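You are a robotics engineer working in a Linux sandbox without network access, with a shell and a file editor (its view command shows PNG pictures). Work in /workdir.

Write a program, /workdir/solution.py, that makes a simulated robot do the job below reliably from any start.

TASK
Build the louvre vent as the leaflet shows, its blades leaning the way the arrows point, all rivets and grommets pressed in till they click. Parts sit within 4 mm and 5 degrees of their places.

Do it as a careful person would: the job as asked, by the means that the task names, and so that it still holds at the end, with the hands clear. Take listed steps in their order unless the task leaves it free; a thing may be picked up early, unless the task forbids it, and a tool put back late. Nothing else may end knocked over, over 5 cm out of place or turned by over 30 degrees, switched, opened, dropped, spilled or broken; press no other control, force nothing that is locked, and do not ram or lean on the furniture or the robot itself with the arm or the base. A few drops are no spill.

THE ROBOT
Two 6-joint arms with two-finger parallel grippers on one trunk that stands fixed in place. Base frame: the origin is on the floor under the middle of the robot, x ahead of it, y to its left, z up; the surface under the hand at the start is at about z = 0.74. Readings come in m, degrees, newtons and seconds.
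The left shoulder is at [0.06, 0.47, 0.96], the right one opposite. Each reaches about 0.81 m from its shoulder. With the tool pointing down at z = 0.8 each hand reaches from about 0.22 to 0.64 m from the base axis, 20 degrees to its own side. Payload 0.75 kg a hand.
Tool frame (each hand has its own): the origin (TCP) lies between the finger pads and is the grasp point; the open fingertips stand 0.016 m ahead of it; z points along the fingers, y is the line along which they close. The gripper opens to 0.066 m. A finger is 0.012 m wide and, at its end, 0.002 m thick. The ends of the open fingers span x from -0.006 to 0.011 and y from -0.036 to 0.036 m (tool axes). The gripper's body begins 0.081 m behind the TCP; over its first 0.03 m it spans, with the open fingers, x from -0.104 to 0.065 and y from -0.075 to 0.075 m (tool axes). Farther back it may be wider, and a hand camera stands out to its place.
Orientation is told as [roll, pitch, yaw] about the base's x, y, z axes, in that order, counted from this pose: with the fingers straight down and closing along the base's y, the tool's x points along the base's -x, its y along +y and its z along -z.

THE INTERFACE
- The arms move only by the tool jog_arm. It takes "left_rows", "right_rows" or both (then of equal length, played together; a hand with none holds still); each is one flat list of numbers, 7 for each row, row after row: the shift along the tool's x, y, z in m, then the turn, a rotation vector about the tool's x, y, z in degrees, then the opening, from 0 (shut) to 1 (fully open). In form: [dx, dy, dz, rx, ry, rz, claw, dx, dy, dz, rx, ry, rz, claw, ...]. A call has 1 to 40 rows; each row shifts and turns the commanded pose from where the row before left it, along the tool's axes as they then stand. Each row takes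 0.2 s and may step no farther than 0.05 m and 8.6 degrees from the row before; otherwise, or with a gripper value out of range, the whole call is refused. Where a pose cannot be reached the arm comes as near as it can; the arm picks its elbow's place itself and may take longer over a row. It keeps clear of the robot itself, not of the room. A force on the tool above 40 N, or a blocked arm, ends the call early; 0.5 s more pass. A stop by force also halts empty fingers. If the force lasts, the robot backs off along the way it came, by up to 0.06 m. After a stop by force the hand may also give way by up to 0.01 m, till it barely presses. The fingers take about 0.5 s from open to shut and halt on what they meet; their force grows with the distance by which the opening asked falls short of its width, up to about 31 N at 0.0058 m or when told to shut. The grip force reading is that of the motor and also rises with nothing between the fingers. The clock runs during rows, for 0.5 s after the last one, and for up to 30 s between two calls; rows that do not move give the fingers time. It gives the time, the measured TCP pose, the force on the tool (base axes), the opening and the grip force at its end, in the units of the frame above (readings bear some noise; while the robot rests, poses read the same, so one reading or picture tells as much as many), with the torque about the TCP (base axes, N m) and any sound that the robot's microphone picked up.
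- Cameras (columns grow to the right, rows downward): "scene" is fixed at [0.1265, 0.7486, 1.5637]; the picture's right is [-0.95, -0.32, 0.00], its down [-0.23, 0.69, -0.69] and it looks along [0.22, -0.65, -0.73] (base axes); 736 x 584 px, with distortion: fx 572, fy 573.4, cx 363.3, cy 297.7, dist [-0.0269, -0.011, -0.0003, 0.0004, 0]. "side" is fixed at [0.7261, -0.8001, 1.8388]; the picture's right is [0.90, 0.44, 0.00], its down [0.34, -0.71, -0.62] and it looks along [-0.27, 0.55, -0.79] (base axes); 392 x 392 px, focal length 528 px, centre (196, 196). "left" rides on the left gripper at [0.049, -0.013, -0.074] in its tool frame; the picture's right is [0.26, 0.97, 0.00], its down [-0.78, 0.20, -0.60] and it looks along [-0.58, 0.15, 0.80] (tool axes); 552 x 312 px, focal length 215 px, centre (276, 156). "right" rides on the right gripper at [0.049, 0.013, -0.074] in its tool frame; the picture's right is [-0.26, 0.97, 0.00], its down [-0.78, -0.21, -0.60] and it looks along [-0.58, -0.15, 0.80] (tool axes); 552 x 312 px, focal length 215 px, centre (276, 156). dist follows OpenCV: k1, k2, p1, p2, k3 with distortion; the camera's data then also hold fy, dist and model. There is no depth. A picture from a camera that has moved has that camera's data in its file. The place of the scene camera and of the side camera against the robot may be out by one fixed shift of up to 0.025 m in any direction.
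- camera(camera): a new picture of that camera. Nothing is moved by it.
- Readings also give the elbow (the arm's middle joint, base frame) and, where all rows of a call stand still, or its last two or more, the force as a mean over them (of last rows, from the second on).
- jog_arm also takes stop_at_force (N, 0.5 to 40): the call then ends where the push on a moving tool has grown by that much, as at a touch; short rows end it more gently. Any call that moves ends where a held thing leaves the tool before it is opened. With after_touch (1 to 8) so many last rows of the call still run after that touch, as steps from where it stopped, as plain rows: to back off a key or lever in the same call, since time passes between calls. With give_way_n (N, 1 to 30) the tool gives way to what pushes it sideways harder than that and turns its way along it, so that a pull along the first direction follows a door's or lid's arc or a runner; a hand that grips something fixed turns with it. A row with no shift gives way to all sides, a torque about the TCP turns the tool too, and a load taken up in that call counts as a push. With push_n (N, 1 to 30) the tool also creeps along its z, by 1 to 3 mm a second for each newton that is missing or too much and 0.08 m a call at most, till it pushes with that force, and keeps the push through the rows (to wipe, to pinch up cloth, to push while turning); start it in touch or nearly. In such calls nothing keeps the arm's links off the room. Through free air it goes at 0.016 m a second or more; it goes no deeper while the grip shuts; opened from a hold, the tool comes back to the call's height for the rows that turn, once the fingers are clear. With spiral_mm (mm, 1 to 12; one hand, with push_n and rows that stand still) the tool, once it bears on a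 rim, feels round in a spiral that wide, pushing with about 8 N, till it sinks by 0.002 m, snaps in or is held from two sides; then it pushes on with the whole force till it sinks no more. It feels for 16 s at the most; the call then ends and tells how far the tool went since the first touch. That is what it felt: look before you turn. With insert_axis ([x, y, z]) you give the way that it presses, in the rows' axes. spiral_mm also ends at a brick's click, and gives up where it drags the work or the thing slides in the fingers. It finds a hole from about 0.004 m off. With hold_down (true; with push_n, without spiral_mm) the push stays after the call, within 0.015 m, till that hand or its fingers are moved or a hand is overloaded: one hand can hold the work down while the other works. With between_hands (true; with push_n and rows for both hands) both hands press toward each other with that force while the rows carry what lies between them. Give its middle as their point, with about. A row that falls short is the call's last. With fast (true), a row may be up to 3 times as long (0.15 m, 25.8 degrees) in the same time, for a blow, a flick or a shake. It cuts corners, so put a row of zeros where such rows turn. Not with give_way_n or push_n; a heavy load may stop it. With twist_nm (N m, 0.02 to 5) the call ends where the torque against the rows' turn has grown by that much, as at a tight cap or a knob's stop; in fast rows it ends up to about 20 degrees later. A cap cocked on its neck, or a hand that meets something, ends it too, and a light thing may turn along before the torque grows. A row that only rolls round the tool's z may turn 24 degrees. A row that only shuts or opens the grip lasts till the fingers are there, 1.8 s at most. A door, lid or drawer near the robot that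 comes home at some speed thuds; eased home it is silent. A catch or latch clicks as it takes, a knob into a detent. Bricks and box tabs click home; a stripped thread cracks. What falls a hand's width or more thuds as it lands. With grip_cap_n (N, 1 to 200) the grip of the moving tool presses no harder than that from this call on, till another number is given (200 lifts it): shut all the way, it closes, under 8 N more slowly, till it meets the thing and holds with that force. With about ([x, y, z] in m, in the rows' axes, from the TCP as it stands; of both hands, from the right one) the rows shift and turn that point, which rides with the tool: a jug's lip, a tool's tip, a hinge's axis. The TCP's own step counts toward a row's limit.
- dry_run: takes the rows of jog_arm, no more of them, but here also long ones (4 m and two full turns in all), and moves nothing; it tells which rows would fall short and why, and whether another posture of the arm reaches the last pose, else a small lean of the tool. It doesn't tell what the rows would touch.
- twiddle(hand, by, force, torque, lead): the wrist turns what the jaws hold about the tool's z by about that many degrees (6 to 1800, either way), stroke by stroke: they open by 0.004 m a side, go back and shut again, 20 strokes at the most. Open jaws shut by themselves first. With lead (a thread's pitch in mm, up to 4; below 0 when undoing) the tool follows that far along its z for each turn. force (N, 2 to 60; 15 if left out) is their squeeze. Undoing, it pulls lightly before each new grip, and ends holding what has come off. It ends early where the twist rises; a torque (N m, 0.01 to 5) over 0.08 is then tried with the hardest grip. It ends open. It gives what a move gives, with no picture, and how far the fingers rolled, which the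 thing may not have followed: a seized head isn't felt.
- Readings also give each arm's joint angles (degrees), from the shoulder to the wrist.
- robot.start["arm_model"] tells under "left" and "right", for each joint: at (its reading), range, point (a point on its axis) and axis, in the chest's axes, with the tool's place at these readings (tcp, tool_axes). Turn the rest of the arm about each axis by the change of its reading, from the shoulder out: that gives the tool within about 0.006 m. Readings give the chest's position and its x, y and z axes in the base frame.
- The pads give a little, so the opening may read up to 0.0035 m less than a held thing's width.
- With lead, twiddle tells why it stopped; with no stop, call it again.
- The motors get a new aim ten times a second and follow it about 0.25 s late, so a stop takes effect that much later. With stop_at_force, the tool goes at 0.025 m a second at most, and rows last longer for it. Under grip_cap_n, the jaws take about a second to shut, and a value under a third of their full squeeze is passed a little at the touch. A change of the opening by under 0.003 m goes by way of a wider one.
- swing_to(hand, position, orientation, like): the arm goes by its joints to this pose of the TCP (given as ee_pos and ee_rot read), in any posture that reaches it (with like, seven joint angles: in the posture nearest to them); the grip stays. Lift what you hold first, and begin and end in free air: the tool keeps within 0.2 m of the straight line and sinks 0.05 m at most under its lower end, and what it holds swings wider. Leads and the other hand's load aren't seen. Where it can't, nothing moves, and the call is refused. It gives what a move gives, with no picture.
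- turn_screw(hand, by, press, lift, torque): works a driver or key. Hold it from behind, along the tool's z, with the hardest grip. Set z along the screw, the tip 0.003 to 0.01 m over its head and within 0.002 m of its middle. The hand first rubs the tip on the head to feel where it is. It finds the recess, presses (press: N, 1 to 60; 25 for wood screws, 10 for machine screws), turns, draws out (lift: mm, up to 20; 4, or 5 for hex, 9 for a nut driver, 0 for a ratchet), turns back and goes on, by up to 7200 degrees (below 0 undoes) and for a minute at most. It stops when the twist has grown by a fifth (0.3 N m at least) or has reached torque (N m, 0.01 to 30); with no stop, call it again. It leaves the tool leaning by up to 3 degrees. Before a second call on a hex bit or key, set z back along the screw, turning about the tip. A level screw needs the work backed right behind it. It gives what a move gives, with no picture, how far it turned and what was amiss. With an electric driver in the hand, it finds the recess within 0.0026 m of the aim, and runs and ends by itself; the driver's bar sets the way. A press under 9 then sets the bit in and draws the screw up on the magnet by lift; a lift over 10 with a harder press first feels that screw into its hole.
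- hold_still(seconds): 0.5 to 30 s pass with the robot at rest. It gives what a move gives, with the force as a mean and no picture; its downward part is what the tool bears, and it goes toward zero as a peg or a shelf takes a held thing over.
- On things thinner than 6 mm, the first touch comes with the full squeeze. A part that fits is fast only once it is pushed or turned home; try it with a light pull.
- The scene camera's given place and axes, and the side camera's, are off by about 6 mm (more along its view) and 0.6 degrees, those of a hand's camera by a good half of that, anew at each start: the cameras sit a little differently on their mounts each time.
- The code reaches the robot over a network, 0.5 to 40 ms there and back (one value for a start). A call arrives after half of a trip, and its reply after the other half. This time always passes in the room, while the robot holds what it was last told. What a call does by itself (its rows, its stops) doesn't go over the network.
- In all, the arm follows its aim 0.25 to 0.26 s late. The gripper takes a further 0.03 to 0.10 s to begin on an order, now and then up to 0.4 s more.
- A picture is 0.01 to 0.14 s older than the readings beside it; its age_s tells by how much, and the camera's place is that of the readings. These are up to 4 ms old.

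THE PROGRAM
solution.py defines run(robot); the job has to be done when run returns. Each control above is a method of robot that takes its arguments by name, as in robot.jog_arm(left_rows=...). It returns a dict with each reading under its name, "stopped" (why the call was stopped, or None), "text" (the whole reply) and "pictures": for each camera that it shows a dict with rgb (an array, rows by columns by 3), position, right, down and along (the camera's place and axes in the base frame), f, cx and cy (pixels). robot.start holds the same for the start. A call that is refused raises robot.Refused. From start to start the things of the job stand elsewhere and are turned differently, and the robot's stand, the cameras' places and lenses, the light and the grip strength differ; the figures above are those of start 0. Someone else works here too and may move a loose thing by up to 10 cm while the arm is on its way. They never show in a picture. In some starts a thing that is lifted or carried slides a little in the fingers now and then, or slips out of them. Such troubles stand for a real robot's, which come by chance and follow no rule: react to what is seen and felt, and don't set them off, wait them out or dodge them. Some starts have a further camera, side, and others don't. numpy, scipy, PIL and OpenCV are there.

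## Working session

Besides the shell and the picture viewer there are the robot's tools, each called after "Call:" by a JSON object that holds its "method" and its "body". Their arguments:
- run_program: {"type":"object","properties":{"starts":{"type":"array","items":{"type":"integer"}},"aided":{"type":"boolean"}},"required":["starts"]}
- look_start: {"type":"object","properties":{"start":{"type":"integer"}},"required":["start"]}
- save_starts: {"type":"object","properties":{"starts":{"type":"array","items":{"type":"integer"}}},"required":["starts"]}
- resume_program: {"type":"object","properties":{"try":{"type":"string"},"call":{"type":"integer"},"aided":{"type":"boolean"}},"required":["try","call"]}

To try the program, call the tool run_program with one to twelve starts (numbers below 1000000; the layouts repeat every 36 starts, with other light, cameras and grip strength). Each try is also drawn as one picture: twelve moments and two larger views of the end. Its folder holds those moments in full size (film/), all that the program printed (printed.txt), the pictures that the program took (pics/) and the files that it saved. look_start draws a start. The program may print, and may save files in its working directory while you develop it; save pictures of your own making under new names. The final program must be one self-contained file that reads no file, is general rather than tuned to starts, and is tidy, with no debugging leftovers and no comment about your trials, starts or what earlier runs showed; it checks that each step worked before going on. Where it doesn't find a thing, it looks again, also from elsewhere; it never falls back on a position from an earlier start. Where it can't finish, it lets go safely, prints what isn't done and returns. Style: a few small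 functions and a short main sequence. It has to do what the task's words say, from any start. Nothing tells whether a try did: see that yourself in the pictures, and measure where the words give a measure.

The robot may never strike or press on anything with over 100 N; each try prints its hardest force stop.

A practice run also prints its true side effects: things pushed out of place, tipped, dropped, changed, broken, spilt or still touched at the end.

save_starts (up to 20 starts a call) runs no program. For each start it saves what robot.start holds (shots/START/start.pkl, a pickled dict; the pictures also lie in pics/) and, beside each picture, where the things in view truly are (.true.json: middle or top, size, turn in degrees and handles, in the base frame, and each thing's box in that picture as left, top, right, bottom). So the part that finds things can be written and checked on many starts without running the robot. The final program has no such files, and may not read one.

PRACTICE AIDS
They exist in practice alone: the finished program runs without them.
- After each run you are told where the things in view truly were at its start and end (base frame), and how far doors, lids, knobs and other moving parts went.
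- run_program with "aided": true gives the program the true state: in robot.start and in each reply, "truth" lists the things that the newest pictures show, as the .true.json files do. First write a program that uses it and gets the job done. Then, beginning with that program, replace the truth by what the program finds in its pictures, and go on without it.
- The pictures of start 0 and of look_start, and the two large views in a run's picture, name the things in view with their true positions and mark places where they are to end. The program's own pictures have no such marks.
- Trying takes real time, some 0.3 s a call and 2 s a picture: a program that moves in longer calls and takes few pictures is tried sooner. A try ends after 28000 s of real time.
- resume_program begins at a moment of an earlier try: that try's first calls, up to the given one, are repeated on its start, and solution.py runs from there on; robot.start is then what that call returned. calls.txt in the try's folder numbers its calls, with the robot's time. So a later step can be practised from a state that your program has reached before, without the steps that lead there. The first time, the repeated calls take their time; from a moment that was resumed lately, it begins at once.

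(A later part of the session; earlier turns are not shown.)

```bash
cd /workdir; cat src/h_cell.py src/i_find.py
```

```text
# ---------------------------------------------------------------- the parts and the work place

Grasp = namedtuple("Grasp", "pose width cost")


def grasp_at(point, lean=0, yaw=0, beyond=0):
    """The tool's pose in a part's frame: its fingertips lie so far beyond the point, leaning about their closing line."""
    return hand_pose(np.array(point) * MM, yaw) @ spin(Y, -lean) @ pose(Z * beyond * MM - FINGERTIP)


def edge_grasps(width, spots, lowest, leans, yaw=0):
    """Grasps at spots (x, y, cost) that keep the fingertips' lower corner at the height lowest."""
    return [Grasp(grasp_at((x, y, lowest + 5 * abs(np.sin(lean * DEG))), lean, yaw), width, cost + abs(lean - 8) / 10)
            for x, y, cost in spots for lean in leans]


def pin_grasps(pin):
    """Grasps of a pin's head from above, from the side and from below, at a pinch also askew, and of the whole pin by its ends."""
    for lean, sign in itertools.product((0, 10, 20, 30, 40, 50, 60, 70, 120, 130, 135, 140), (1, -1)):
        up = 2.6 + 5 * np.sin(lean * DEG) + 2.5 * abs(np.cos(lean * DEG))
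        T = grasp_at((0, 0, up if lean < 90 else pin.height - up), sign * lean, beyond=2.5)
        for skew in (0, -22, 22) if 40 < lean < 130 else (0,):
            cost = abs(min(lean, 70) - 12) / 10 + (sign < 0) + 2 * abs(skew)
            yield Grasp(T @ pose(FINGERTIP) @ spin(Z, skew) @ pose(-FINGERTIP), 2 * pin.radius + abs(skew) / 15, cost)
    for sign in (1, -1):
        yield Grasp(at(0, 0, (pin.height - pin.stem) / 2) @ spin(X, sign * 90) @ grasp_at((0, 0, -4.5)), pin.height + pin.stem, 6)


class Kind:
    """What all parts of one sort share: shape, grasps, how many turns about z leave them alike and, for pins, their tint."""

    def __init__(self, name, shape, grasps, turns, tint=None):
        self.name, self.shape, self.grasps, self.tint = name, shape, sorted(grasps, key=lambda grasp: grasp.cost), tint
        self.is_pin = tint is not None
        self.turns = [spin(Z, 360 * k / turns) for k in range(turns)]


GROMMET_SHAPE, RIVET_SHAPE = Pin(8.85, 10, (0.75, 1.8), 4, 6, 3.4), Pin(7.3, 10, (0.8, 2.2), 2.8, 12)
BORDERS = [(x, y, -x / 12) for x in (-15, -39) for y in (86, -86)]
GROMMET = Kind("grommet", GROMMET_SHAPE, pin_grasps(GROMMET_SHAPE), 24, ((-1, 0, 0), -4.4))
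RIVET = Kind("rivet", RIVET_SHAPE, pin_grasps(RIVET_SHAPE), 24, ((0, -1, 0), 0.3))
SCREEN = Kind("screen", screen_shape(), edge_grasps(12, ((0, 0, 0), (-8, 0, 1)), 5.5, (0, 10, 15, 20)), 2)
COMB = Kind("comb", comb_shape(), edge_grasps(11, ((0, -2, 0), (0, -26, 2)), 30, (0, 10, 20, 30, 40), 90), 1)
BLADE = Kind("blade", blade_shape(), edge_grasps(3, ((0, 0, 0), (0, -15, 0.3), (0, -30, 1)), 30, (0, 10, 20, 30), 90)
             + edge_grasps(3, ((0, 0, 8),), 40, (0, 20), 90), 2)
FRAME = Kind("frame", frame_shape(), edge_grasps(24, BORDERS, 5, (0, 10, 20, 30, 40)) + edge_grasps(24, BORDERS, 5, (0, -15, -30), 180), 1)


class Part(Thing):
    """A part of the kit. While it is lost, it is thought to be out of the way under the table."""

    def __init__(self, cell, kind, place, doubt):
        super().__init__(cell, kind.name, kind.shape, cell.board, place, doubt)
        self.kind, self.tried = kind, Counter()

    def lost(self):
        return self.pose()[2, 3] < 0.6

    def lose(self, cell):
        self.hand_over(cell.table, doubt_of(1, 1), inv(cell.table.pose()) @ pose((*self.pose()[:2, 3], 0.5)))


def straight(*distances, way=Z):
    return [pose(way * mm * MM) for mm in distances]


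class Seat:
    """A place for a part, with the steps that lead there: shifts and tilts in the carrier's axes. The fingers let go at the last one.

    A part snaps into it, is watched by the other hand on its way in, or need only be laid there roughly."""

    def __init__(self, carrier, place, steps, manner="plain", cost=0):
        self.carrier, self.place, self.steps, self.manner, self.cost = carrier, place, steps, manner, cost

    def pose(self, step=np.eye(4)):
        return self.carrier.pose() @ pose(self.place[:3, 3]) @ step @ pose(axes=self.place[:3, :3])

    def way(self):
        """The direction that leads out of the seat."""
        return unit((self.pose(self.steps[-2]) - self.pose(self.steps[-1]))[:3, 3])


class Cell:
    def __init__(self, robot):
        self.robot, self.belief, self.things, self.snaps = robot, Belief(), [], 0
        self.arms = Arm(self, "left"), Arm(self, "right")
        Thing(self, "robot", robot_shape(), None, np.eye(4), np.zeros((6, 6)))
        self.table = Thing(self, "table", table_shape(), None, shift(0.57, -0.02, 0.752), doubt_of([100, 100, 4], [0.1, 0.1, 5]))
        self.board = Thing(self, "board", board_shape(), self.table, np.eye(4), doubt_of([1, 1, 0.01], [0.01, 0.01, 0.2]))
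        self.housing = Thing(self, "housing", housing_shape(), self.board, np.eye(4), doubt_of([0.6, 0.6, 0.1], [0.02, 0.02, 0.3]))
        self.landmarks = [self.housing, self.board]
        self.grommets = [Part(self, GROMMET, at(-205, 189.9 + 55 * k, PLATE), doubt_of([0.8, 0.8, 0.5], 0.5)) for k in range(4)]
        self.screen = Part(self, SCREEN, at(42, -285.5, 0), doubt_of([3, 3, 0.2], [0.1, 0.1, 1]))
        self.combs = [Part(self, COMB, at(x, -0.5, 0), doubt_of([0.6, 2, 0.2], [0.1, 0.7, 0.3])) for x in (-155, -210)]
        self.blades = [Part(self, BLADE, at(-65 - 31 * k, -285.5, 0), doubt_of([0.6, 2, 0.2], [0.1, 1.5, 0.3])) for k in range(6)]
        self.frame = Part(self, FRAME, at(20, 300, -200), doubt_of(1, 1))
        self.rivets = [Part(self, RIVET, at(-180, 280, -200), doubt_of(1, 1)) for _ in range(4)]

    def clearance(self, points, ignore=()):
        things = [thing for thing in self.things if thing not in ignore and thing.carrier not in self.arms]
        return min(thing.shape.distance(carry(inv(thing.pose()), points)) for thing in things)

    def jolt(self):
        """Allows for the little that fitting a part may have shifted the loose landmarks."""
        for thing in self.landmarks:
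            thing.loosen([0.3, 0.3, 0.02], [0.01, 0.01, 0.1])

    def call(self, control, **arguments):
        """Makes a move, takes its readings and counts the pins that were heard to snap in and did not pop out."""
        try:
            reply = getattr(self.robot, control)(**arguments)
        except self.robot.Refused as refusal:
            raise Trouble(f"a move was refused ({refusal})") from refusal
        for arm in self.arms:
            arm.read(reply)
        heard = reply["text"].partition("heard:")[2].partition("\n")[0]
        self.snaps += heard.count("snap") + heard.count("click") - heard.count("pop")
        return reply


# ---------------------------------------------------------------- finding things

def viewpoints(arm, point, distance, slants, headings):
    """Poses of the hand from which its camera sees a point between the open fingers, at these slants and facing these ways."""
    camera = MOUNTS[arm.hand][:3, 3]
    spot = camera + distance * unit(FINGERTIP + 0.02 * Z - camera)
    return [hand_pose(point, toward, slant - 22, toward) @ pose(-spot * far) for far in (1, 1.3, 1.7, 2.2) for slant in slants for toward in headings]


def look_at(cell, point, distance, slant=7, aside=0):
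    """Takes a picture of a point with the nearer hand's camera, slanting by at least so many degrees and turned aside if it can."""
    arm = min(cell.arms, key=lambda arm: np.linalg.norm(point - SHOULDERS[arm.hand]) - 0.03 * arm.side)
    outward = heading(point - SHOULDERS[arm.hand])
    poses = [T for headings in ([outward + aside] if aside else [0, outward], [outward])
             for T in viewpoints(arm, point, distance, range(slant, 60, 7), headings)]
    arm.claw = 1.0
    arm.travel(max(poses, key=lambda T: min(arm.margin(T), arm.room(T, FULL_OPENING) - 15, 5)))
    arm.look()
    return arm.view


def watch(arm, point):
    """Brings a hand's camera to look in from its own side while the other hand works at a point."""
    def ease(T):
        apart = HAND_SHAPE.distance(carry(inv(arm.other().pose()) @ T, hand_points(FULL_OPENING))) / MM
        return min(arm.margin(T), arm.room(T, FULL_OPENING) - 25, apart - 50, 5)

    arm.claw, arm.parked = 1.0, False
    arm.move(max(viewpoints(arm, point, 0.28, (43, 50, 36, 57), -arm.side * np.array([95, 85, 105, 70, 55, 40])), key=ease))


def calibrate(arm):
    """Takes up a known pose and learns the camera's place on the hand from the fingers."""
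    arm.swing(joints_for(arm.hand, hand_pose((0.36, arm.side * 0.17, 1.04), 0, 15)))
    view = View(arm)
    view.blocked[:] = False
    view.fit(finger_outline(arm.opening), lambda: inv(arm.mount.value))


def find_housing(cell, anchor):
    """Finds the housing, and with it the place of what it rides on: the table with the board, or the board alone."""
    places = flat_places(cell.board.pose(), (0.15, 0.2), range(-12, 13, 4))
    for (x, y), arm in itertools.product(((0.42, 0.1), (0.5, 0.15), (0.38, 0)), cell.arms):
        arm.travel(hand_pose((x, arm.side * y, 1.02), -arm.side * 20, 22, -arm.side * 40))
        view = View(arm)
        quality, T = view.best_of(cell.housing, view.likeliest(cell.housing.shape, places, 6), doubt_of([10, 10, 8], 3))
        if quality > FOUND:
            level = pose((*T[:2, 3], cell.board.pose()[2, 3]), turn(Z * heading(T[:3, 0]) * DEG))
            anchor.place.value = anchor.place.value @ inv(anchor.pose()) @ level @ inv(cell.housing.pose()) @ anchor.pose()
            anchor.loosen([25, 25, 0.1], [0.01, 0.01, 4])
            cell.belief.measure(lambda: view.place_of(cell.housing), inv(arm.eye()) @ T, doubt_of(2, 0.5))
            if view.locate():
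                return
    raise Trouble("the housing was not found")


def orient(cell, thing, mark):
    """Tells which way round a thing lies that looks alike after half a turn, but for a mark at this place (mm) on it."""
    odds = 0
    for side, distance in ((1, 0.2), (-1, 0.2), (1, 0.15), (-1, 0.15)):
        view = look_at(cell, carry(thing.pose(), np.array(mark) * [side, side, 1] * MM), distance, 25)
        if view.sees(thing):
            odds += view.odds(thing, thing.pose()) - view.odds(thing, thing.pose() @ spin(Z, 180))
        if abs(odds) > 8:
            break
    if odds < 0:
        thing.place.reset(thing.place.value @ spin(Z, 180), doubt_of([1, 1, 0.5], [0.2, 0.2, 0.4]))


def rest_poses(cell, pin, eye, point):
    """How a pin may stand, lie or stick in a hole, if its head is seen along the ray from the eye through the point."""
    half, board = pin.shape.height / 2, cell.board.pose()
    stances = [(np.eye(4), pin.shape.stem + half), (spin(X, 180), half)]
    stances += [(spin(Z, yaw) @ spin(Y, 90 + tilt), pin.shape.radius + abs(tilt) / 17) for yaw in range(0, 360, 20) for tilt in (0, -22, 22)]
    stuck = [(level, (np.eye(4), half)) for level in (FOOT, PLATE, RIM + 3)]
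    for level, (stance, height) in [*itertools.product((TABLE, 0, FOOT, PLATE, RIM + 3), stances), *stuck]:
        head = eye + (point - eye) * (board[2, 3] + (level + height) * MM - eye[2]) / (point - eye)[2]
        foot = head - Z * height * MM
        borne = cell.clearance(foot[None] - 2 * MM * Z, [pin]) < 3 * MM and cell.clearance(foot[None] + 2.5 * MM * Z, [pin]) > 0
        if borne and abs(head[2] - point[2]) < 0.03:
            yield pose(head) @ stance @ at(0, 0, -half)


def level_doubt(T, mm, degrees):
    """The doubt of a part at the pose T, told along and about the room's axes."""
    return moved_doubt(pose(axes=T[:3, :3].T), doubt_of(mm, degrees))


def strays(view, pin):
    """Blobs of a pin's tint, low down or on top of the housing, that have ground under them and are no part of a known thing."""
    cell, eye = view.cell, view.arm.eye()[:3, 3]
    known = [carry(other.pose(), Z * 5 * MM) - eye for other in cell.things if other.shape is pin.shape and not other.lost()]
    for height, ground in ((8, TABLE), (RIM + 11, RIM)):
        for point in view.blobs(height, *pin.kind.tint):
            ray = unit(eye - point)
            borne = cell.clearance(point[None] + Z * (ground - height) * MM) < 3 * MM
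            in_the_open = cell.clearance(point + ray * np.arange(12, 120, 2)[:, None] * MM) > 0
            if borne and in_the_open and all(np.linalg.norm(np.cross(ray, other)) > 11 * MM for other in known):
                yield point


def identify(cell, pin, point):
    """Has a close look at a blob from two sides, and takes it for the pin if it has its shape."""
    def refit(odds, quality, T):
        found, T = view.best_of(pin, [T], level_doubt(T, [1.5, 1.5, 0.5], [0.5, 0.5, 7]))
        return odds + view.odds(pin, T), quality + found / 2, T

    view = look_at(cell, point, 0.14, 30, 30)
    near = [blob for blob in strays(view, pin) if np.linalg.norm(blob - point) < 0.03]
    if not near:
        return False
    point = min(near, key=lambda blob: np.linalg.norm(blob - point))
    fits = sorted([refit(0, 0, T) for T in rest_poses(cell, pin, view.arm.eye()[:3, 3], point)], key=lambda fit: -fit[0])
    fits = [fit for fit in fits[:8] if 2 * fit[1] > SEEN]
    if not fits:
        return False
    view = look_at(cell, fits[0][2][:3, 3], 0.14, 30, -30)
    _, quality, T = max([refit(*fit) for fit in fits], key=lambda fit: fit[0])
    if quality > FOUND:
        ground = cell.board if cell.board.shape.distance(carry(inv(cell.board.pose()), [T[:3, 3] * [1, 1, 0] + Z * 0.747])) < 0 else cell.table
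        pin.hand_over(ground, level_doubt(T, [2, 2, 0.8], [0.5, 0.5, 5]), inv(ground.pose()) @ T)
        view.sees(pin)
    return quality > FOUND


def spot(view, part, point):
    """Looks in one picture for a part that rests on its foot, turned any way, near a point."""
    board = view.cell.board
    places = flat_places(pose((*point[:2], board.pose()[2, 3])), (0.12, 0.12), range(0, 180, 4))
    for twin in [other for other in view.cell.things if other.shape is part.shape and not other.lost()]:
        places = places[np.abs(carry(inv(twin.pose()), places[:, :3, 3])[:, 0]) > 0.012]
    poses, doubt = view.likeliest(part.shape, places, 3), doubt_of([5, 5, 3], [2, 2, 3])
    quality, T = view.best_of(part, [T @ spin(Z, yaw) for T in poses for yaw in (0, 90, 180, 270)], doubt)
    if quality > FOUND:
        part.hand_over(board, doubt, inv(board.pose()) @ T)
        view.sees(part)


def seek(cell, *parts):
    """Finds what it can of some lost parts of one kind, looking first where they were last and then all over the work place."""
    first = np.r_[parts[0].pose()[:2, 3], cell.board.pose()[2, 3]]
    points, dismissed = carry(cell.board.pose(), [(x, y, 0) for x in (-0.21, -0.08, 0.08) for y in (-0.28, 0.05, 0.36)]), []
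    for point in [first, *sorted(points, key=lambda point: np.linalg.norm(point - first))]:
        missing = [part for part in parts if part.lost()]
        if not missing:
            return
        view = look_at(cell, point, 0.36)
        if not missing[0].kind.is_pin:
            spot(view, missing[0], point)
            continue
        blobs = [blob for blob in strays(view, missing[0]) if all(np.linalg.norm(blob - other) > 0.015 for other in dismissed)]
        for blob in blobs[:6]:
            if missing and identify(cell, missing[0], blob):
                missing.pop(0)
            else:
                dismissed.append(blob)


def find(cell, part):
    """Makes sure that a part's place is known. After a mishap with the part, it is looked at anew."""
    if part.tried and not part.lost():
        if look_at(cell, part.pose()[:3, 3], 0.2).sees(part, (part.place, level_doubt(part.pose(), [4, 4, 1], [1, 1, 3]))) < FOUND:
            part.lose(cell)
    if part.lost():
        seek(cell, part)
        if part.lost():
            raise Trouble(f"the {part.name} was not found")
        if part.kind is FRAME:
            orient(cell, part, (81, 0, 20))
```

```bash
cd /workdir; cat src/j_hold.py
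```

```text
# ---------------------------------------------------------------- choosing a grasp

GAPE, TIGHT, NEVER = 10, 200, 1000
Move = namedtuple("Move", "cost arm grasp seat turn")


def strain(arm, T):
    """What it costs the joints to take a pose and to come to it from above."""
    if T[2, 2] > -0.3:
        return NEVER
    margin = min(arm.margin(T), arm.margin(raised(T, 30)))
    awkward = abs(arm.joints(T)[5]) / 2 + 5 * abs(T[2, 1]) + 60 * max(0, T[2, 2] + 0.6)
    return NEVER if margin < -1.8 else max(0, 12 - margin) ** 2 / 12 + 20 * max(0, -margin) + awkward


def easiest(arm, poses, opening, ignore):
    """The cost and the number of the best of some poses for the hand."""
    costs, best = [strain(arm, T) for T in poses], (NEVER, 0)
    for k in np.argsort(costs):
        if costs[k] >= best[0]:
            break
        room = arm.room(raised(poses[k], 3), opening * MM, ignore)
        best = min(best, (costs[k] + 2 * max(0, 4 - room) + TIGHT * (room < 1) if room > -3 else NEVER, k))
    return best


def plan(cell, part, start, seats):
    """The cheapest way to take a part from the pose start to one of the seats with one grasp. Grasps that failed cost more."""
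    turns, best = part.kind.turns, Move(NEVER, None, None, None, None)
    for grasp, arm in itertools.product(part.kind.grasps, cell.arms):
        if grasp.cost >= best.cost:
            break
        taking, first = easiest(arm, [start @ T @ grasp.pose for T in turns], grasp.width + GAPE, [part])
        taking += 4 * part.tried[arm, grasp.cost]
        for seat in seats if grasp.cost + taking < best.cost else ():
            goal = seat.pose(seat.steps[-1])
            placing, last = easiest(arm, [goal @ T @ grasp.pose for T in turns], grasp.width + 4, [part])
            cost = grasp.cost + taking + placing + seat.cost
            if cost < best.cost:
                best = Move(cost, arm, grasp._replace(pose=turns[first] @ grasp.pose), seat, turns[last] @ inv(turns[first]))
    return best


def holes(cell):
    """The rivets' holes in the kit's plate."""
    return [Seat(cell.board, at(-150, 189.9 + 55 * k, PLATE), straight(15, 7, 3, 0)) for k in range(4)]


def free(cell, part, seats):
    return [seat for seat in seats if cell.clearance(raised(seat.pose(), 16)[None, :3, 3], [part]) > 14 * MM]


def rests(cell, part):
    """Free places where a part can be set down to be taken anew."""
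    def rest(place, cost=0):
        return Seat(cell.board, place, straight(5, 0.5), "rough", cost)

    if not part.kind.is_pin:
        places = {SCREEN: [at(-186, 0, 46.5)], FRAME: [at(10, 275, 0) @ spin(Z, yaw) for yaw in (0, 90, -90)]}
        return [rest(place) for place in places.get(part.kind, ())]
    shape, upright = part.shape, part.pose()[2, 2]
    spots = [at(x, y, 0) for x, y in ((-180, 125), (-180, -130), (-70, 180), (10, 290), (20, -285))]
    spots = [spot @ spin(Z, heading((cell.board.pose() @ spot)[:3, 3] - SHOULDERS["left" if spot[1, 3] > 0 else "right"])) for spot in spots]
    lying = [rest(spot @ at(0, 0, shape.radius) @ spin(Z, yaw) @ spin(Y, 90), 8) for spot in spots for yaw in (180, 0, 90, -90)]
    standing = [rest(spot @ at(0, 0, shape.stem), 2 if part.kind is GROMMET else 8) for spot in spots[:2]]
    return free(cell, part, lying * int(upright < 0.5) + (standing + holes(cell) * (part.kind is RIVET)) * int(upright > -0.5))


def next_move(cell, part, seats, unknown=100):
    """Plans the move to a seat or, where that is much easier, to a resting place. What follows that costs unknown at the most."""
    best = plan(cell, part, part.pose(), seats)
    for rest in rests(cell, part) if best.cost > 12 else ():
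        first = plan(cell, part, part.pose(), [rest])
        if first.cost + 5 < best.cost:
            cost = first.cost + min(plan(cell, part, rest.pose(), seats).cost, unknown) + 5
            best = first._replace(cost=cost) if cost < best.cost else best
    return best


# ---------------------------------------------------------------- picking up and putting down

def take_hold(arm, thing, grasp):
    """Shuts the fingers on a thing, steering by the hand's camera. Tells whether they hold it."""
    def over(mm):
        T = thing.pose() @ grasp.pose
        return pose(unit(Z - T[:3, 2]) * mm * MM) @ T

    arm.claw = (grasp.width + GAPE) * MM / FULL_OPENING
    arm.travel(over(55))
    for height, within in ((55, 6), (22, 2.5)):
        arm.settle(over(height), within)
        if not arm.look(thing):
            return False
        arm.settle(over(height), within / 1.5)
    arm.glide(over(0), 0.03)
    arm.settle(over(0), 1.0, 4)
    arm.grip(0)
    return grips(arm, grasp)


def grips(arm, grasp):
    return abs(arm.opening / MM - grasp.width + 1) < min(2.5, grasp.width / 2.1)


def pick(arm, part, grasp):
    if not take_hold(arm, part, grasp):
        raise Trouble(f"the {part.name} is not where it was")
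    arm.held, arm.undo = part, Move(0, arm, grasp, Seat(part.carrier, part.place.value, straight(18, 8, 0.5), "rough"), np.eye(4))
    place = inv(arm.pose()) @ part.pose()
    part.hand_over(arm, moved_doubt(inv(place) @ pose(FINGERTIP), doubt_of([1, 0.6, 1], [1.2, 2, 1])), place)
    arm.glide(raised(arm.pose(), 20), 0.04)


def observe(move):
    """Looks at the seat and at the held part, which may have slid between the fingers. Tells whether both were seen."""
    arm, part, carrier = move.arm, move.arm.held, move.seat.carrier
    if not grips(arm, move.grasp):
        raise Trouble(f"the {part.name} slipped out of the hand")
    plumb = pose(FINGERTIP) @ spin(Y, heading(arm.pose()[2, [2, 0]]))
    slide = moved_doubt(inv(part.place.value) @ plumb, doubt_of([0.15 if part.kind.is_pin else 0.6, 0.05, 0.6], [0.1, 1.2, 0.1]))
    part.place.fade(1, slide)
    eyes = [arm] if arm.other().parked else [arm.other(), arm]
    seat_seen = any([eye.look(carrier) or eye.view.located for eye in eyes])
    edge_on = part.kind is BLADE and len(eyes) > 1
    return any([eye.view.sees(part, (part.place, 50 * slide)) for eye in eyes[:2 - edge_on]]) and (seat_seen or move.seat.manner == "rough")


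def tool_for(move, step):
    """The hand's pose that holds the part at a step on its way into the seat."""
    return move.seat.pose(step) @ move.turn @ inv(move.arm.held.place.value)


def lag(part, T, way):
    """By how many mm a part's worst corner lies short of the pose T, or beside it."""
    points = part.shape.surface()
    misses = (carry(part.pose(), points) - carry(T, points)) / MM
    return max((misses @ way).max(), 0.75 * np.linalg.norm(np.cross(misses, way), axis=1).max())


def advance(move, step):
    """Moves the held part on by a step, with a light push if need be. Tells whether it got there without catching."""
    arm, seat, T = move.arm, move.seat, tool_for(move, step)
    for force in (0, 3):
        arm.glide(T, 0.02, push=-seat.way() * force)
        if seat.manner == "watched" or force:
            observe(move)
        if lag(arm.held, seat.pose(step) @ move.turn, seat.way()) < 2.8 or arm.cell.snaps > 0:
            return True
    return False


def press(move, T, forces):
    """Pushes toward the seat at a pose, harder and harder, till a pin has snapped in, and then eases off."""
    arm, way = move.arm, move.seat.way()
    for force in forces:
        if arm.cell.snaps <= 0:
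            arm.glide(T, 0.03, push=-way * force)
    arm.glide(arm.pose(), push=-way)


def snap_in(move):
    """Presses the held pin home. Tells whether it has snapped in, or at least stands deep in its hole."""
    pin, seat = move.arm.held, move.seat
    press(move, tool_for(move, np.eye(4)), (5, 10, 16))
    return move.arm.cell.snaps > 0 or observe(move) and lag(pin, seat.pose() @ move.turn, seat.way()) < 0.55 * pin.shape.stem


def cramped(move):
    """Tells whether the part has slid so far between the fingers that the hand no longer fits at the seat."""
    arm, part = move.arm, move.arm.held
    slid = gap(move.grasp.pose, inv(part.place.value)) / np.repeat([4 * MM, 5 * DEG], 3)
    return np.abs(slid).max() > 1 and easiest(arm, [tool_for(move, move.seat.steps[-1])], move.grasp.width + 4, [part])[0] >= TIGHT


def enter(move, tries=14):
    """Lines the held part up and moves it in. Where it catches, it is lifted and tried again a little aside."""
    arm, seat, first = move.arm, move.seat, move.seat.steps[0]
    arm.travel(raised(tool_for(move, first), 18))
    arm.cell.snaps = 0
    if seat.manner == "watched":
        watch(arm.other(), seat.pose(first)[:3, 3])
    observe(move)
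    for attempt in range(tries):
        aside = at(*0.6 * np.sqrt(attempt) * np.array([np.cos(2.4 * attempt), np.sin(2.4 * attempt)]), 0)
        if cramped(move):
            raise Trouble(f"the {arm.held.name} has slid between the fingers")
        arm.settle(raised(tool_for(move, first), 1), 2)
        if not observe(move):
            raise Trouble(f"the {arm.held.name} is not seen over its place")
        arm.settle(tool_for(move, aside @ first), 0.8)
        passed = [first, *itertools.takewhile(lambda step: advance(move, aside @ step), seat.steps[1:])]
        if len(passed) == len(seat.steps) and (seat.manner != "snaps" or snap_in(move)):
            return
        for step in reversed(passed):
            arm.glide(tool_for(move, aside @ step), 0.04, push=np.zeros(3))
    raise Trouble(f"the {arm.held.name} does not go in")


def release(move):
    """Opens the fingers a little, draws them back and opens them wider."""
    arm, part = move.arm, move.arm.held
    expect(move, part)
    arm.held = None
    arm.grip(move.grasp.width + 5)
    arm.glide(pose(move.seat.way() * 30 * MM) @ arm.pose())
    arm.claw = (move.grasp.width + 25) * MM / FULL_OPENING
    arm.glide(raised(arm.pose(), 12))


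def expect(move, part):
    """Takes a part to have dropped into its seat."""
    fall = np.linalg.norm(move.seat.steps[-1][:3, 3]) / MM
    part.hand_over(move.seat.carrier, doubt_of([1, 1, 1 + fall / 5], [1, 1, 0.7]), move.seat.place @ move.turn)
    move.arm.cell.jolt()


def thumb(move, part, T, forces):
    """Presses a part home with the shut fingertips. The hand would hold it there at the pose T."""
    def back(mm):
        return pose(move.seat.way() * mm * MM) @ T

    arm = move.arm
    expect(move, part)
    top = next(mm for mm in range(3, 60) if part.shape.distance(carry(inv(part.pose()) @ back(mm), hand_points(0))) > 0)
    arm.grip(0)
    arm.travel(back(top + 25))
    arm.settle(back(top + 5 + np.linalg.norm(move.seat.steps[-1][:3, 3]) / MM), 1.2)
    press(move, back(top - 1), forces)
    arm.claw = 0.2
    arm.glide(back(top + 35))


def sits(move, part):
    """Tells whether a part is seen in its seat, from where a hand is or else from above."""
    def seated(view):
        return view.sees(part) and lag(part, move.seat.pose() @ move.turn, move.seat.way()) < 4

    eye = move.arm if move.arm.other().parked else move.arm.other()
    eye.look(part.carrier)
    return seated(eye.view) or seated(look_at(eye.cell, part.pose()[:3, 3], 0.2))


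def put(move):
    part, cell, manner = move.arm.held, move.arm.cell, move.seat.manner
    enter(move)
    home = tool_for(move, np.eye(4))
    release(move)
    if manner == "snaps" and cell.snaps <= 0:
        thumb(move, part, home, (5, 12, 20))
        if cell.snaps <= 0:
            raise Trouble(f"the {part.name} does not click")
    if not sits(move, part) and manner in ("plain", "watched"):
        thumb(move, part, home, (3,))
        if not sits(move, part):
            raise Trouble(f"the {part.name} does not sit in its place")


def bring(cell, part, seats):
    """Brings a part to one of the seats, by way of resting places if need be."""
    find(cell, part)
    for leg in range(5):
        move = next_move(cell, part, seats, 100 + 60 * leg)
        if move.cost >= NEVER:
            break
        part.tried[move.arm, move.grasp.cost] += 1
        pick(move.arm, part, move.grasp)
        put(move)
        part.tried.clear()
        if move.seat in seats:
            return
    raise Trouble(f"the {part.name} could not be brought to its place")


# ---------------------------------------------------------------- when something goes amiss

def lower_blindly(move):
    """Lowers the held part as if it had not turned between the fingers. If it hangs askew, the ground levels it."""
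    arm, part = move.arm, move.arm.held
    slid = carry(inv(part.place.value), FINGERTIP) - carry(move.grasp.pose, FINGERTIP)
    part.place.value = inv(pose(slid) @ move.grasp.pose)
    arm.glide(raised(arm.pose(), 50))
    arm.travel(raised(tool_for(move, np.eye(4)), 60))
    for height in (45, 20):
        arm.look()
        arm.settle(raised(tool_for(move, np.eye(4)), height), 1.2)
    arm.glide(tool_for(move, move.seat.steps[-1]), 0.02, push=np.zeros(3))


def put_back(arm):
    """Sets the held part down where it was taken from."""
    try:
        arm.glide(raised(arm.pose(), 30))
        enter(arm.undo, 4)
    except Trouble:
        lower_blindly(arm.undo)
    release(arm.undo)


def clear_hands(cell):
    for arm in cell.arms:
        if arm.held and grips(arm, arm.undo.grasp):
            put_back(arm)
        elif arm.held:
            arm.held.lose(cell)
            arm.held = None
        if arm.pose()[2, 3] < 0.9:
            arm.grip(arm.opening / MM + 5)
            arm.glide(raised(arm.pose(), 30))


def recover(cell):
    """Empties and lifts the hands, and makes sure of the board's place."""
    clear_hands(cell)
    cell.board.loosen([6, 3, 0.1], [0.02, 0.02, 1.5])
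    if look_at(cell, cell.housing.pose()[:3, 3], 0.3).sees(cell.housing) < FOUND:
        find_housing(cell, cell.board)


def insist(cell, step, *arguments):
    """Does a step, and begins it anew when it goes amiss."""
    for attempt in range(5):
        try:
            if attempt:
                recover(cell)
            return step(cell, *arguments)
        except Trouble as trouble:
            print(f"{trouble}; that was attempt {attempt + 1}")
            last = trouble
    raise last


# ---------------------------------------------------------------- sliding the board

SWERVE = 0.85
RAILS = [Grasp(grasp_at((x, side * 54.7, 6), lean), 14, cost) for x, lean, cost in ((-185, 0, 0), (-223, 20, 3)) for side in (-1, 1)]


def pull(arm, hold, way):
    """Moves the board, gripped at the place hold, along a level way, learning the force that it takes."""
    board, start, push, count = arm.cell.board, arm.pose(), 14 * unit(way), int(np.linalg.norm(way) / 0.008) + 1
    place = board.pose()
    board.loosen([2.5, 2.5, 0.1], [0.02, 0.02, 1.2], hold)
    for share in np.r_[np.arange(1, count + 1) / count, 1]:
        goal = pose(way * share) @ start
        arm.glide(goal, 0.04, push)
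        push = np.clip(push + 800 * (goal - arm.pose())[:3, 3], [-26, -10, -4], [26, 10, 4])
        moved = (arm.pose() - start)[:3, 3] * [1, 1, 0]
        swerve = hold @ spin(Z, -np.sign(hold[1, 3]) * SWERVE * moved[0] / DEG) @ inv(hold)
        board.place.value = inv(board.carrier.pose()) @ pose(moved) @ place @ swerve
    arm.relax()


def next_leg(cell, goal):
    """The arm, the rail and the way for the next stretch. Each rail turns the board a little, so they are used by turns."""
    way, askew, legs = (goal - cell.board.pose())[:3, 3], gap(cell.board.pose(), goal)[5], []
    riding = [thing for thing in cell.things if thing is cell.board or thing.carrier not in (None, cell.table)]
    for arm, rail in itertools.product(cell.arms, RAILS):
        mends = -np.sign(rail.pose[1, 3] * way[0]) * askew / SWERVE
        length = np.clip((abs(way[0]) + mends) / 2 + 0.004, min(0.02, abs(way[0])), min(0.07, abs(way[0])))
        leg, T = np.array([np.sign(way[0]) * length, np.clip(way[1], -0.05 * length, 0.05 * length), 0]), cell.board.pose() @ rail.pose
        cost = rail.cost + sum(easiest(arm, [end], rail.width + GAPE, ignore)[0] for end, ignore in ((T, []), (pose(leg) @ T, riding)))
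        legs.append((cost - 300 * mends, arm, rail, leg))
    cost, *leg = min(legs, key=lambda leg: leg[0])
    if cost > NEVER / 2:
        raise Trouble("no hand can slide the board")
    return leg


def slide_board(cell, goal, within):
    """Slides the board, with all that is on it, by the rails of its comb rack, to within so many mm of the pose goal()."""
    board = cell.board
    for _ in range(10):
        if abs(goal()[0, 3] - board.pose()[0, 3]) < within * MM:
            return
        arm, rail, leg = next_leg(cell, goal())
        if not take_hold(arm, board, rail):
            raise Trouble("the board was not gripped")
        pull(arm, pose(rail.pose[:3, 3]), leg)
        arm.grip(rail.width + GAPE)
        arm.glide(raised(arm.pose(), 50))
        arm.claw = 1.0
        arm.move(raised(board.pose() @ grasp_at((-120, rail.pose[1, 3] / MM, 0), 20), 170))
        arm.look(board)
    raise Trouble("the board does not slide")
```

```bash
cd /workdir; cat src/k_main.py; cat debug.py body.py build.py; cat lg.sh att.py
```

```text
# ---------------------------------------------------------------- the job

WORKING_DISTANCE = 0.463
CORNERS = ((1, -1), (-1, -1), (1, 1), (-1, 1))


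def survey(cell):
    for arm in cell.arms:
        calibrate(arm)
    find_housing(cell, cell.table)
    orient(cell, cell.housing, (0, 118, FOOT))
    for arm in cell.arms:
        arm.travel(raised(cell.board.pose() @ hand_pose((-0.15, arm.side * 0.12, 0), -arm.side * 10, 15), 150))
        arm.look()
    insist(cell, find, cell.frame)


def gather_rivets(cell, effort):
    """Stands the loose rivets that take less than this effort in the plate's holes, where they ride safely with the board."""
    insist(cell, seek, *cell.rivets)
    for rivet in cell.rivets:
        seats = free(cell, rivet, holes(cell))
        stowed = any(np.linalg.norm((seat.pose() - rivet.pose())[:3, 3]) < 3 * MM for seat in seats)
        if not stowed and not rivet.lost() and next_move(cell, rivet, seats).cost < effort:
            insist(cell, bring, rivet, seats)


def bring_kit_near(cell):
    """The housing's far side is out of reach, so the board is drawn towards the robot."""
    gather_rivets(cell, 60)
    insist(cell, slide_board, lambda: shift(min(WORKING_DISTANCE - cell.table.pose()[0, 3], 0)) @ cell.table.pose(), 9)
    gather_rivets(cell, NEVER)


def tilted(*steps):
    """Steps from shifts along x, y and z in mm and tilts about x and y in degrees."""
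    return [at(x, y, z) @ spin(X, roll) @ spin(Y, pitch) for x, y, z, roll, pitch in steps]


def fit_grommets(cell):
    for grommet, (x, y) in zip(cell.grommets, CORNERS):
        insist(cell, bring, grommet, [Seat(cell.housing, at(x * 55, y * 122, FOOT), straight(9, 1), "snaps")])


def fit_screen(cell):
    """The screen goes in by a corner. Its near edge is laid against a wall and then against the ribs, and the far edge follows."""
    steps = tilted((3, 2.5, 71, 3, -8), (3, 2.5, 62.5, 3, -8), (3, -2, 62.5, 3, -8), (3, -2, 56, 0, -8), (3, 0, 48, 0, -8),
                   (-2.5, 0, 48, 0, -8), (-2.5, 0, 36, 0, -8), (-2, 0, 24, 0, -8), (0, 0, 10, 0, 0), (0, 0, 1, 0, 0))
    insist(cell, bring, cell.screen, [Seat(cell.housing, at(0, 0, FOOT), steps, "watched")])


def fit_combs(cell):
    """A comb goes in clear of its wall, is laid against it and slides down behind the ribs."""
    for comb, side in zip(cell.combs, (-1, 1)):
        steps = [at(0, -side * inward, out) for out, inward in ((51.5, 2.5), (43, 2.5), (42, -0.5), (34, -0.5), (27, 0), (21.5, 0))]
        insist(cell, bring, comb, [Seat(cell.housing, at(0, side * 86, FOOT + 4.5) @ spin(Z, -90), steps, "watched")])
        cell.landmarks.append(comb)


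def fit_blades(cell):
    """One end of a blade is lowered into a slot's mouth and laid against the wall. The other end follows, and it slides down."""
    slant = spin(Y, -SLOT_LEAN)
    steps = tilted((-19.4, 2.5, 37.5, 2.5, 0), (-18.9, 2.5, 28.4, 2.5, 0), (-18.9, -1.5, 28.4, 2.5, 0), (-18.9, -1.5, 24.5, 0, 0))
    steps += straight(25, 19, 13, way=slant[:3, 2])
    for blade, slot in zip(cell.blades, (2, 1, 0, 5, 4, 3)):
        right, left = [comb.place.value[:3, 3] for comb in cell.combs]
        between = pose((left + right) * [0.5, 0, 0.5]) @ spin(Z, heading(left - right) - 90)
        insist(cell, bring, blade, [Seat(cell.housing, between @ at(-49 + 23.95 * slot, 0, 19.2) @ slant, steps, "watched")])


def fit_frame(cell):
    """The frame's skirt is hooked over one corner of the housing and drawn against both walls there, and then the frame is levelled."""
    cell.frame.loosen([4, 4, 1], [1, 1, 2])
    steps = tilted((-2.5, -2.5, 23, 2.5, -3), (-2.5, -2.5, 13.8, 2.5, -3), (-2.5, 2, 13.8, 2.5, -3), (-2.5, 2, 8.5, 0, -3),
                   (2, 0.7, 8.5, 0, -3), (1.8, 0.3, 5, 0, 0), (0, 0, 4.5, 0, 0), (0, 0, 3, 0, 0))
    insist(cell, bring, cell.frame, [Seat(cell.housing, at(0, 0, RIM - 9), steps, "watched")])
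    cell.landmarks[2:] = [cell.frame]


def fit_rivets(cell):
    for rivet, (x, y) in zip(sorted(cell.rivets, key=lambda rivet: rivet.pose()[1, 3]), CORNERS):
        insist(cell, bring, rivet, [Seat(cell.frame, at(x * 93.7, y * 61.7, 12), straight(15, 7.5, 4.5), "snaps")])


def clear_away(cell):
    """Lets go of everything, returns the board to its place and draws the hands back."""
    clear_hands(cell)
    insist(cell, slide_board, cell.table.pose, 8)
    for arm in cell.arms:
        arm.park()


STEPS = [survey, bring_kit_near, fit_grommets, fit_screen, fit_combs, fit_blades, fit_frame, fit_rivets]


def run(robot):
    cell = Cell(robot)
    for steps in (STEPS, [clear_away]):
        for done, step in enumerate(steps):
            try:
                step(cell)
            except Trouble as trouble:
                print(f"Not done, because {trouble}:", ", ".join(left.__name__.replace("_", " ") for left in steps[done:]))
                break


# ================================================================ development hooks
import pickle, time, traceback
np.set_printoptions(precision=1, suppress=True, linewidth=220)
LOG, TXT, FITS, NP, CAP = [], [], [], [0], 2700
def say(*a):
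    TXT.append(' '.join(str(x) for x in a))
def show6(e): return np.r_[e[:3] * 1e3, e[3:] / DEG].round(1)
class Spy:
    def __init__(s, robot): s.r = robot; s.start = robot.start; s.Refused = robot.Refused; s.n = 0; s.truth = robot.start.get('truth'); s.t = 0
    def __getattr__(s, name):
        def call(**k):
            s.n += 1
            if s.t > CAP: raise SystemError('time cap')
            try: r = getattr(s.r, name)(**k)
            except s.r.Refused as e: say('REFUSED', s.n, name, e); LOG.append((name, k, str(e))); raise
            LOG.append((name, k, {a: (b if a != 'pictures' else {c: {u: v for u, v in p.items() if u != 'rgb'} for c, p in b.items()}) for a, b in r.items()}))
            s.t = r.get('t', s.t)
            if name == 'camera': NP[0] += 1; s.truth = r.get('truth')
            else:
                extra = [l for l in r['text'].split('\n') if not l.startswith(('t:', 'left_', 'right_', 'chest', 'left joints', 'right joints'))]
                if extra or r['stopped']: say(f'  ! call {s.n} t{s.t}', r['stopped'], ' | '.join(extra)[:300])
            return r
        return call
_fit, _match, _view, QS = View.fit, match, View.__init__, []
def match(*a):
    r = _match(*a); QS.append(r[2]); return r
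def view_init(self, arm): _view(self, arm); self.number = NP[0]
View.__init__ = view_init
_sees, NAME = View.sees, ['all']
def sees(self, thing, *slack):
    NAME[0] = thing.name; r = _sees(self, thing, *slack); NAME[0] = 'all'; return r
View.sees = sees
def fit(self, outline, function, loose=(), *more):
    QS.clear(); a = function(); ok = _fit(self, outline, function, loose, *more); b = function(); name = NAME[0]
    wide = ok and len(QS) > 1 and QS[1] > max(0.6, QS[0] + 0.11); q = QS[1] if wide else QS[0]
    FITS.append((self.number, self.arm.hand, name, q, a, b, self.arm.opening, self.arm.mount.value, None))
    if q > 0: say(f'    pic {self.number} {self.arm.hand[0]} {name} ' + ('WIDE ' if wide else '') + 'q' + '/'.join(f'{x:.2f}' for x in QS), show6(gap(a, b)))
    return ok
View.fit = fit
_best = View.best_of
def best_of(self, shape, poses, doubt):
    q, T = _best(self, shape, poses, doubt)
    if len(poses) > 1: say(f'    best pic {NP[0]} q{q:.2f}', None if T is None else (T[:3, 3] * 1e3, T[:3, 2].round(1), round(heading(T[:3, 0]))))
    return q, T
View.best_of = best_of
SPY = []
def stamp(): return f'[call {SPY[0].n} t{SPY[0].t:.0f}]'
def traced(name, before=None, after=None):
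    f = globals()[name]
    def g(*a, **k):
        if before: say(name, stamp(), before(*a, **k))
        try: r = f(*a, **k)
        except Trouble as e:
            if not hasattr(e, 'told'): e.told = 1; say('TROUBLE', stamp(), name, e)
            raise
        if after: say(name + ' ->', stamp(), after(r, *a, **k))
        return r
    globals()[name] = g
def lean_of(T): return round(np.arccos(np.clip(-T[2, 2], -1, 1)) / DEG)
traced('next_move', None, lambda m, cell, part, seats, *u: f'{part.name} NO PLAN' if m.arm is None else f'{part.name} {m.arm.hand} cost {m.cost:.1f} lean {lean_of(part.pose() @ m.grasp.pose)}>{lean_of(m.seat.pose() @ m.turn @ m.grasp.pose)} from {(inv(cell.board.pose()) @ part.pose())[:3, 3] * 1e3} to {m.seat.place[:3, 3] * 1e3} final {m.seat in seats}')
traced('take_hold', None, lambda r, arm, thing, grasp: f'{r} {thing.name} opening {arm.opening * 1e3:.1f} err {show6(gap(thing.pose() @ grasp.pose, arm.pose()))} q {arm.q / DEG}')
traced('seek', lambda cell, *p: p[0].name, lambda r, cell, *p: [((inv(cell.board.pose()) @ x.pose())[:3, 3] * 1e3).round().tolist() + [round(float(x.pose()[2, 2]), 1), round(heading(x.pose()[:3, 0]))] for x in p])
traced('next_leg', None, lambda r, cell, goal: f'{r[0].hand} rail {r[1].pose[:3, 3] * 1e3} leg {r[2] * 1e3} left {show6(gap(cell.board.pose(), goal))}')
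traced('pull', None, lambda r, arm, hold, way: f'{way * 1e3} F {arm.force}')
traced('slide_board', None, lambda r, cell, goal, w: f'{show6(gap(cell.board.pose(), goal()))} board {cell.board.pose()[:3,3]*1e3} {heading(cell.board.pose()[:3,0]):.1f}')
traced('sits', None, lambda r, move, part: f'{r} {part.name} {show6(gap(move.seat.pose() @ move.turn, part.pose()))}')
traced('orient', None, lambda r, cell, thing, mark: f'{thing.name} {heading(thing.pose()[:3,0]):.0f}')
traced('identify', lambda cell, pin, p: carry(inv(cell.board.pose()), p) * 1e3, lambda r, cell, pin, p: f'{r}')
traced('thumb', lambda *a: '')
traced('cramped', None, lambda r, move: f'{r} {show6(gap(move.grasp.pose, inv(move.arm.held.place.value)))}')
for n in ('pick', 'put', 'press', 'find_housing', 'bring', 'slide_board'): traced(n)
for n in ('recover', 'put_back', 'lower_blindly'): traced(n, lambda *a: '')
_lag, _advance, _odds, MOVE = lag, advance, View.odds, []
def miss_of(move, step):
    A, B = move.seat.pose(step), move.arm.held.pose() @ inv(move.turn); R = move.seat.carrier.pose()[:3, :3]
    return np.r_[(B - A)[:3, 3] @ R * 1e3, A[:3, :3] @ gap(A, B)[3:] @ R / DEG].round(1)
def lag(part, T, way):
    r = _lag(part, T, way); move, step = MOVE
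    if move.arm.held is None: say(f'  sitlag {r:.1f}'); return r
    if np.abs(T - move.seat.pose() @ move.turn).max() < 1e-9 and np.abs(step - np.eye(4)).max() > 1e-4: say(f'  nosnap lag {r:.1f}'); return r
    say(f'  at {np.linalg.norm(step[:3, 3]) * 1e3:.0f} lag {r:.1f}', miss_of(move, step), 'F', move.arm.force.round()); return r
def advance(move, step):
    aside = step @ inv(move.seat.steps[1])
    if abs(aside[2, 3]) < 1e-5 and np.abs(aside[:3, 3]).max() < 0.0022 and np.abs(aside[:3, :3] - np.eye(3)).max() < 1e-4:
        say('  lined', stamp(), miss_of(move, move.seat.steps[0]), 'aside', aside[:2, 3] * 1e3, 'waist', round(heading(move.arm.pose()[:3, 3] - SHOULDERS[move.arm.hand])))
    MOVE[:] = move, step; return _advance(move, step)
def odds(self, thing, turned):
    r = _odds(self, thing, turned)
    if r > 6 or not isinstance(thing.shape, Pin): say(f'    odds pic {self.number} {r:.1f} q{QS[-1]:.2f}', (inv(self.cell.board.pose()) @ turned)[:3, 3] * 1e3, turned[2, 2].round(1), round(heading(turned[:3, 2])))
    return r
View.odds = odds
def truth_of(cell, thing, centre):
    p = carry(thing.pose(), np.array(centre) * MM)
    T = [t for t in cell.robot.truth or [] if thing.name in t['name']]
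    if T:
        t = min(T, key=lambda t: np.linalg.norm(t['centre'] - p)); say('  truth', thing.name, (t['centre'] - p) * 1e3, t['yaw'], t['tilt'])
_print = print
def print(*a): say('PRINT', *a); _print(*a)
def guarded(main):
    def run(robot):
        t0 = time.process_time(); spy = Spy(robot); SPY[:] = [spy]
        try: main(spy)
        except Exception: say(traceback.format_exc()[-900:]); print(traceback.format_exc()[-120:])
        open('log.txt', 'w').write('\n'.join(TXT) + '\n')
        pickle.dump(({k: v for k, v in robot.start.items() if k != 'pictures'}, LOG, FITS), open('log.pkl', 'wb'))
        print('calls', spy.n, 'pics', NP[0], 'sim', spy.t, 'cpu', round(time.process_time() - t0))
    return run
_strays, _put, DROPS = strays, put, set()
def strays(view, pin):
    r = list(_strays(view, pin)); B = inv(view.cell.board.pose())
    say(f'  strays pic {view.number}', [(carry(B, p) * 1e3).round().astype(int).tolist() for p in r][:9], 'TRUE', [(carry(B, t['centre']) * 1e3).round().astype(int).tolist() + [t['tilt']] for t in view.cell.robot.truth or [] if pin.name in t['name']])
    return r
def put(move):
    arm, part = move.arm, move.arm.held; cell = arm.cell
    rng = np.random.default_rng(int(abs(cell.robot.start['left_ee_pos'][0]) * 1e5) + len(DROPS))
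    if move.seat.manner == 'snaps' and part.kind not in DROPS and (part is cell.grommets[2] or part.kind is RIVET and sum(r.carrier is cell.frame for r in cell.rivets) == 3):
        DROPS.add(part.kind); T = tool_for(move, move.seat.steps[0])
        if part.kind is GROMMET:
            share = rng.uniform(0.1, 1); a = arm.pose()
            T = pose(a[:3, 3] + share * (T - a)[:3, 3], T[:3, :3]); T[2, 3] = 0.83 if share < .8 else 0.8
            arm.travel(T)
        else:
            arm.travel(raised(shift(y=-0.012 * np.sign(move.seat.place[1, 3])) @ T, 5))
        say('DROP', stamp(), part.name, (inv(cell.board.pose()) @ part.pose())[:3, 3] * 1e3)
        claw = arm.claw; arm.grip(35); arm.glide(raised(arm.pose(), 30)); arm.grip(0)
        raise Trouble('test drop')
    return _put(move)
import glob,sys
core=''.join(open(f).read() for f in sorted(glob.glob('/workdir/src/*.py')))
if __name__=='__main__':
    s=core
    if len(sys.argv)>1: s+=open('/workdir/debug.py').read()+(open(sys.argv[1]).read() if sys.argv[1]!='dev' else '')+'\nrun = guarded(run)\n'
    compile(s,'solution.py','exec');open('/workdir/solution.py','w').write(s);print(len(s.split('\n')),'lines')
#!/bin/bash
# lg.sh run [from-pattern] : short log
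sed -n "/${2:-.}/,\$p" runs/$1/log.txt | grep -v -e "^    pic [0-9]* . [a-z]* q0.[5-9]" -e "^    best" -e "^seek \[" -e "^    pic .* comb q" -e "heard: snap$" -e "^next_leg" -e "^pull" -e odds -e "None stops so far" -e "^    pic .* \(all\|housing\|board\) q" | sed '/^Traceback/,$d; /File "/,$d' | sed 's/  */ /g; s/\[ /[/g; s/ \]/]/g; s/-0\. /0 /g; s/-0\.\]/0]/g; s/\. / /g; s/\.\]/]/g; s/\[call /[/; s/ -> / /; s/ ! call / !/; s/ waist.*//; s/ aside \[0 0\]//; s/ q \[.*//' | cut -c1-170
import glob,re,sys
for d in sorted(glob.glob(f'runs/{sys.argv[1]}_*')):
    out=[];cur=None
    for l in open(d+'/log.txt'):
        m=re.match(r'next_move -> \[call \d+ t(\d+)\] (\w+) (\w+) cost \S+ lean (\d+)>(\d+).*final (\w+)',l)
        if m: cur=[m[2][0].upper() if m[6]=='True' else m[2][0],m[3][0],0,''];out.append(cur)
        elif cur and l.startswith('  lined'): cur[2]+=1
        elif cur and l.startswith('thumb'): cur[3]+='t'
        elif cur and l.startswith('TROUBLE'): cur[3]+='!'
        m=re.search(r'\[call \d+ t(\d+)\]',l)
        if m: t=m[1]
    print(d[9:].ljust(9),t,' '.join(f'{a}{b}{c if c!=1 else ""}{e}' for a,b,c,e in out))
```

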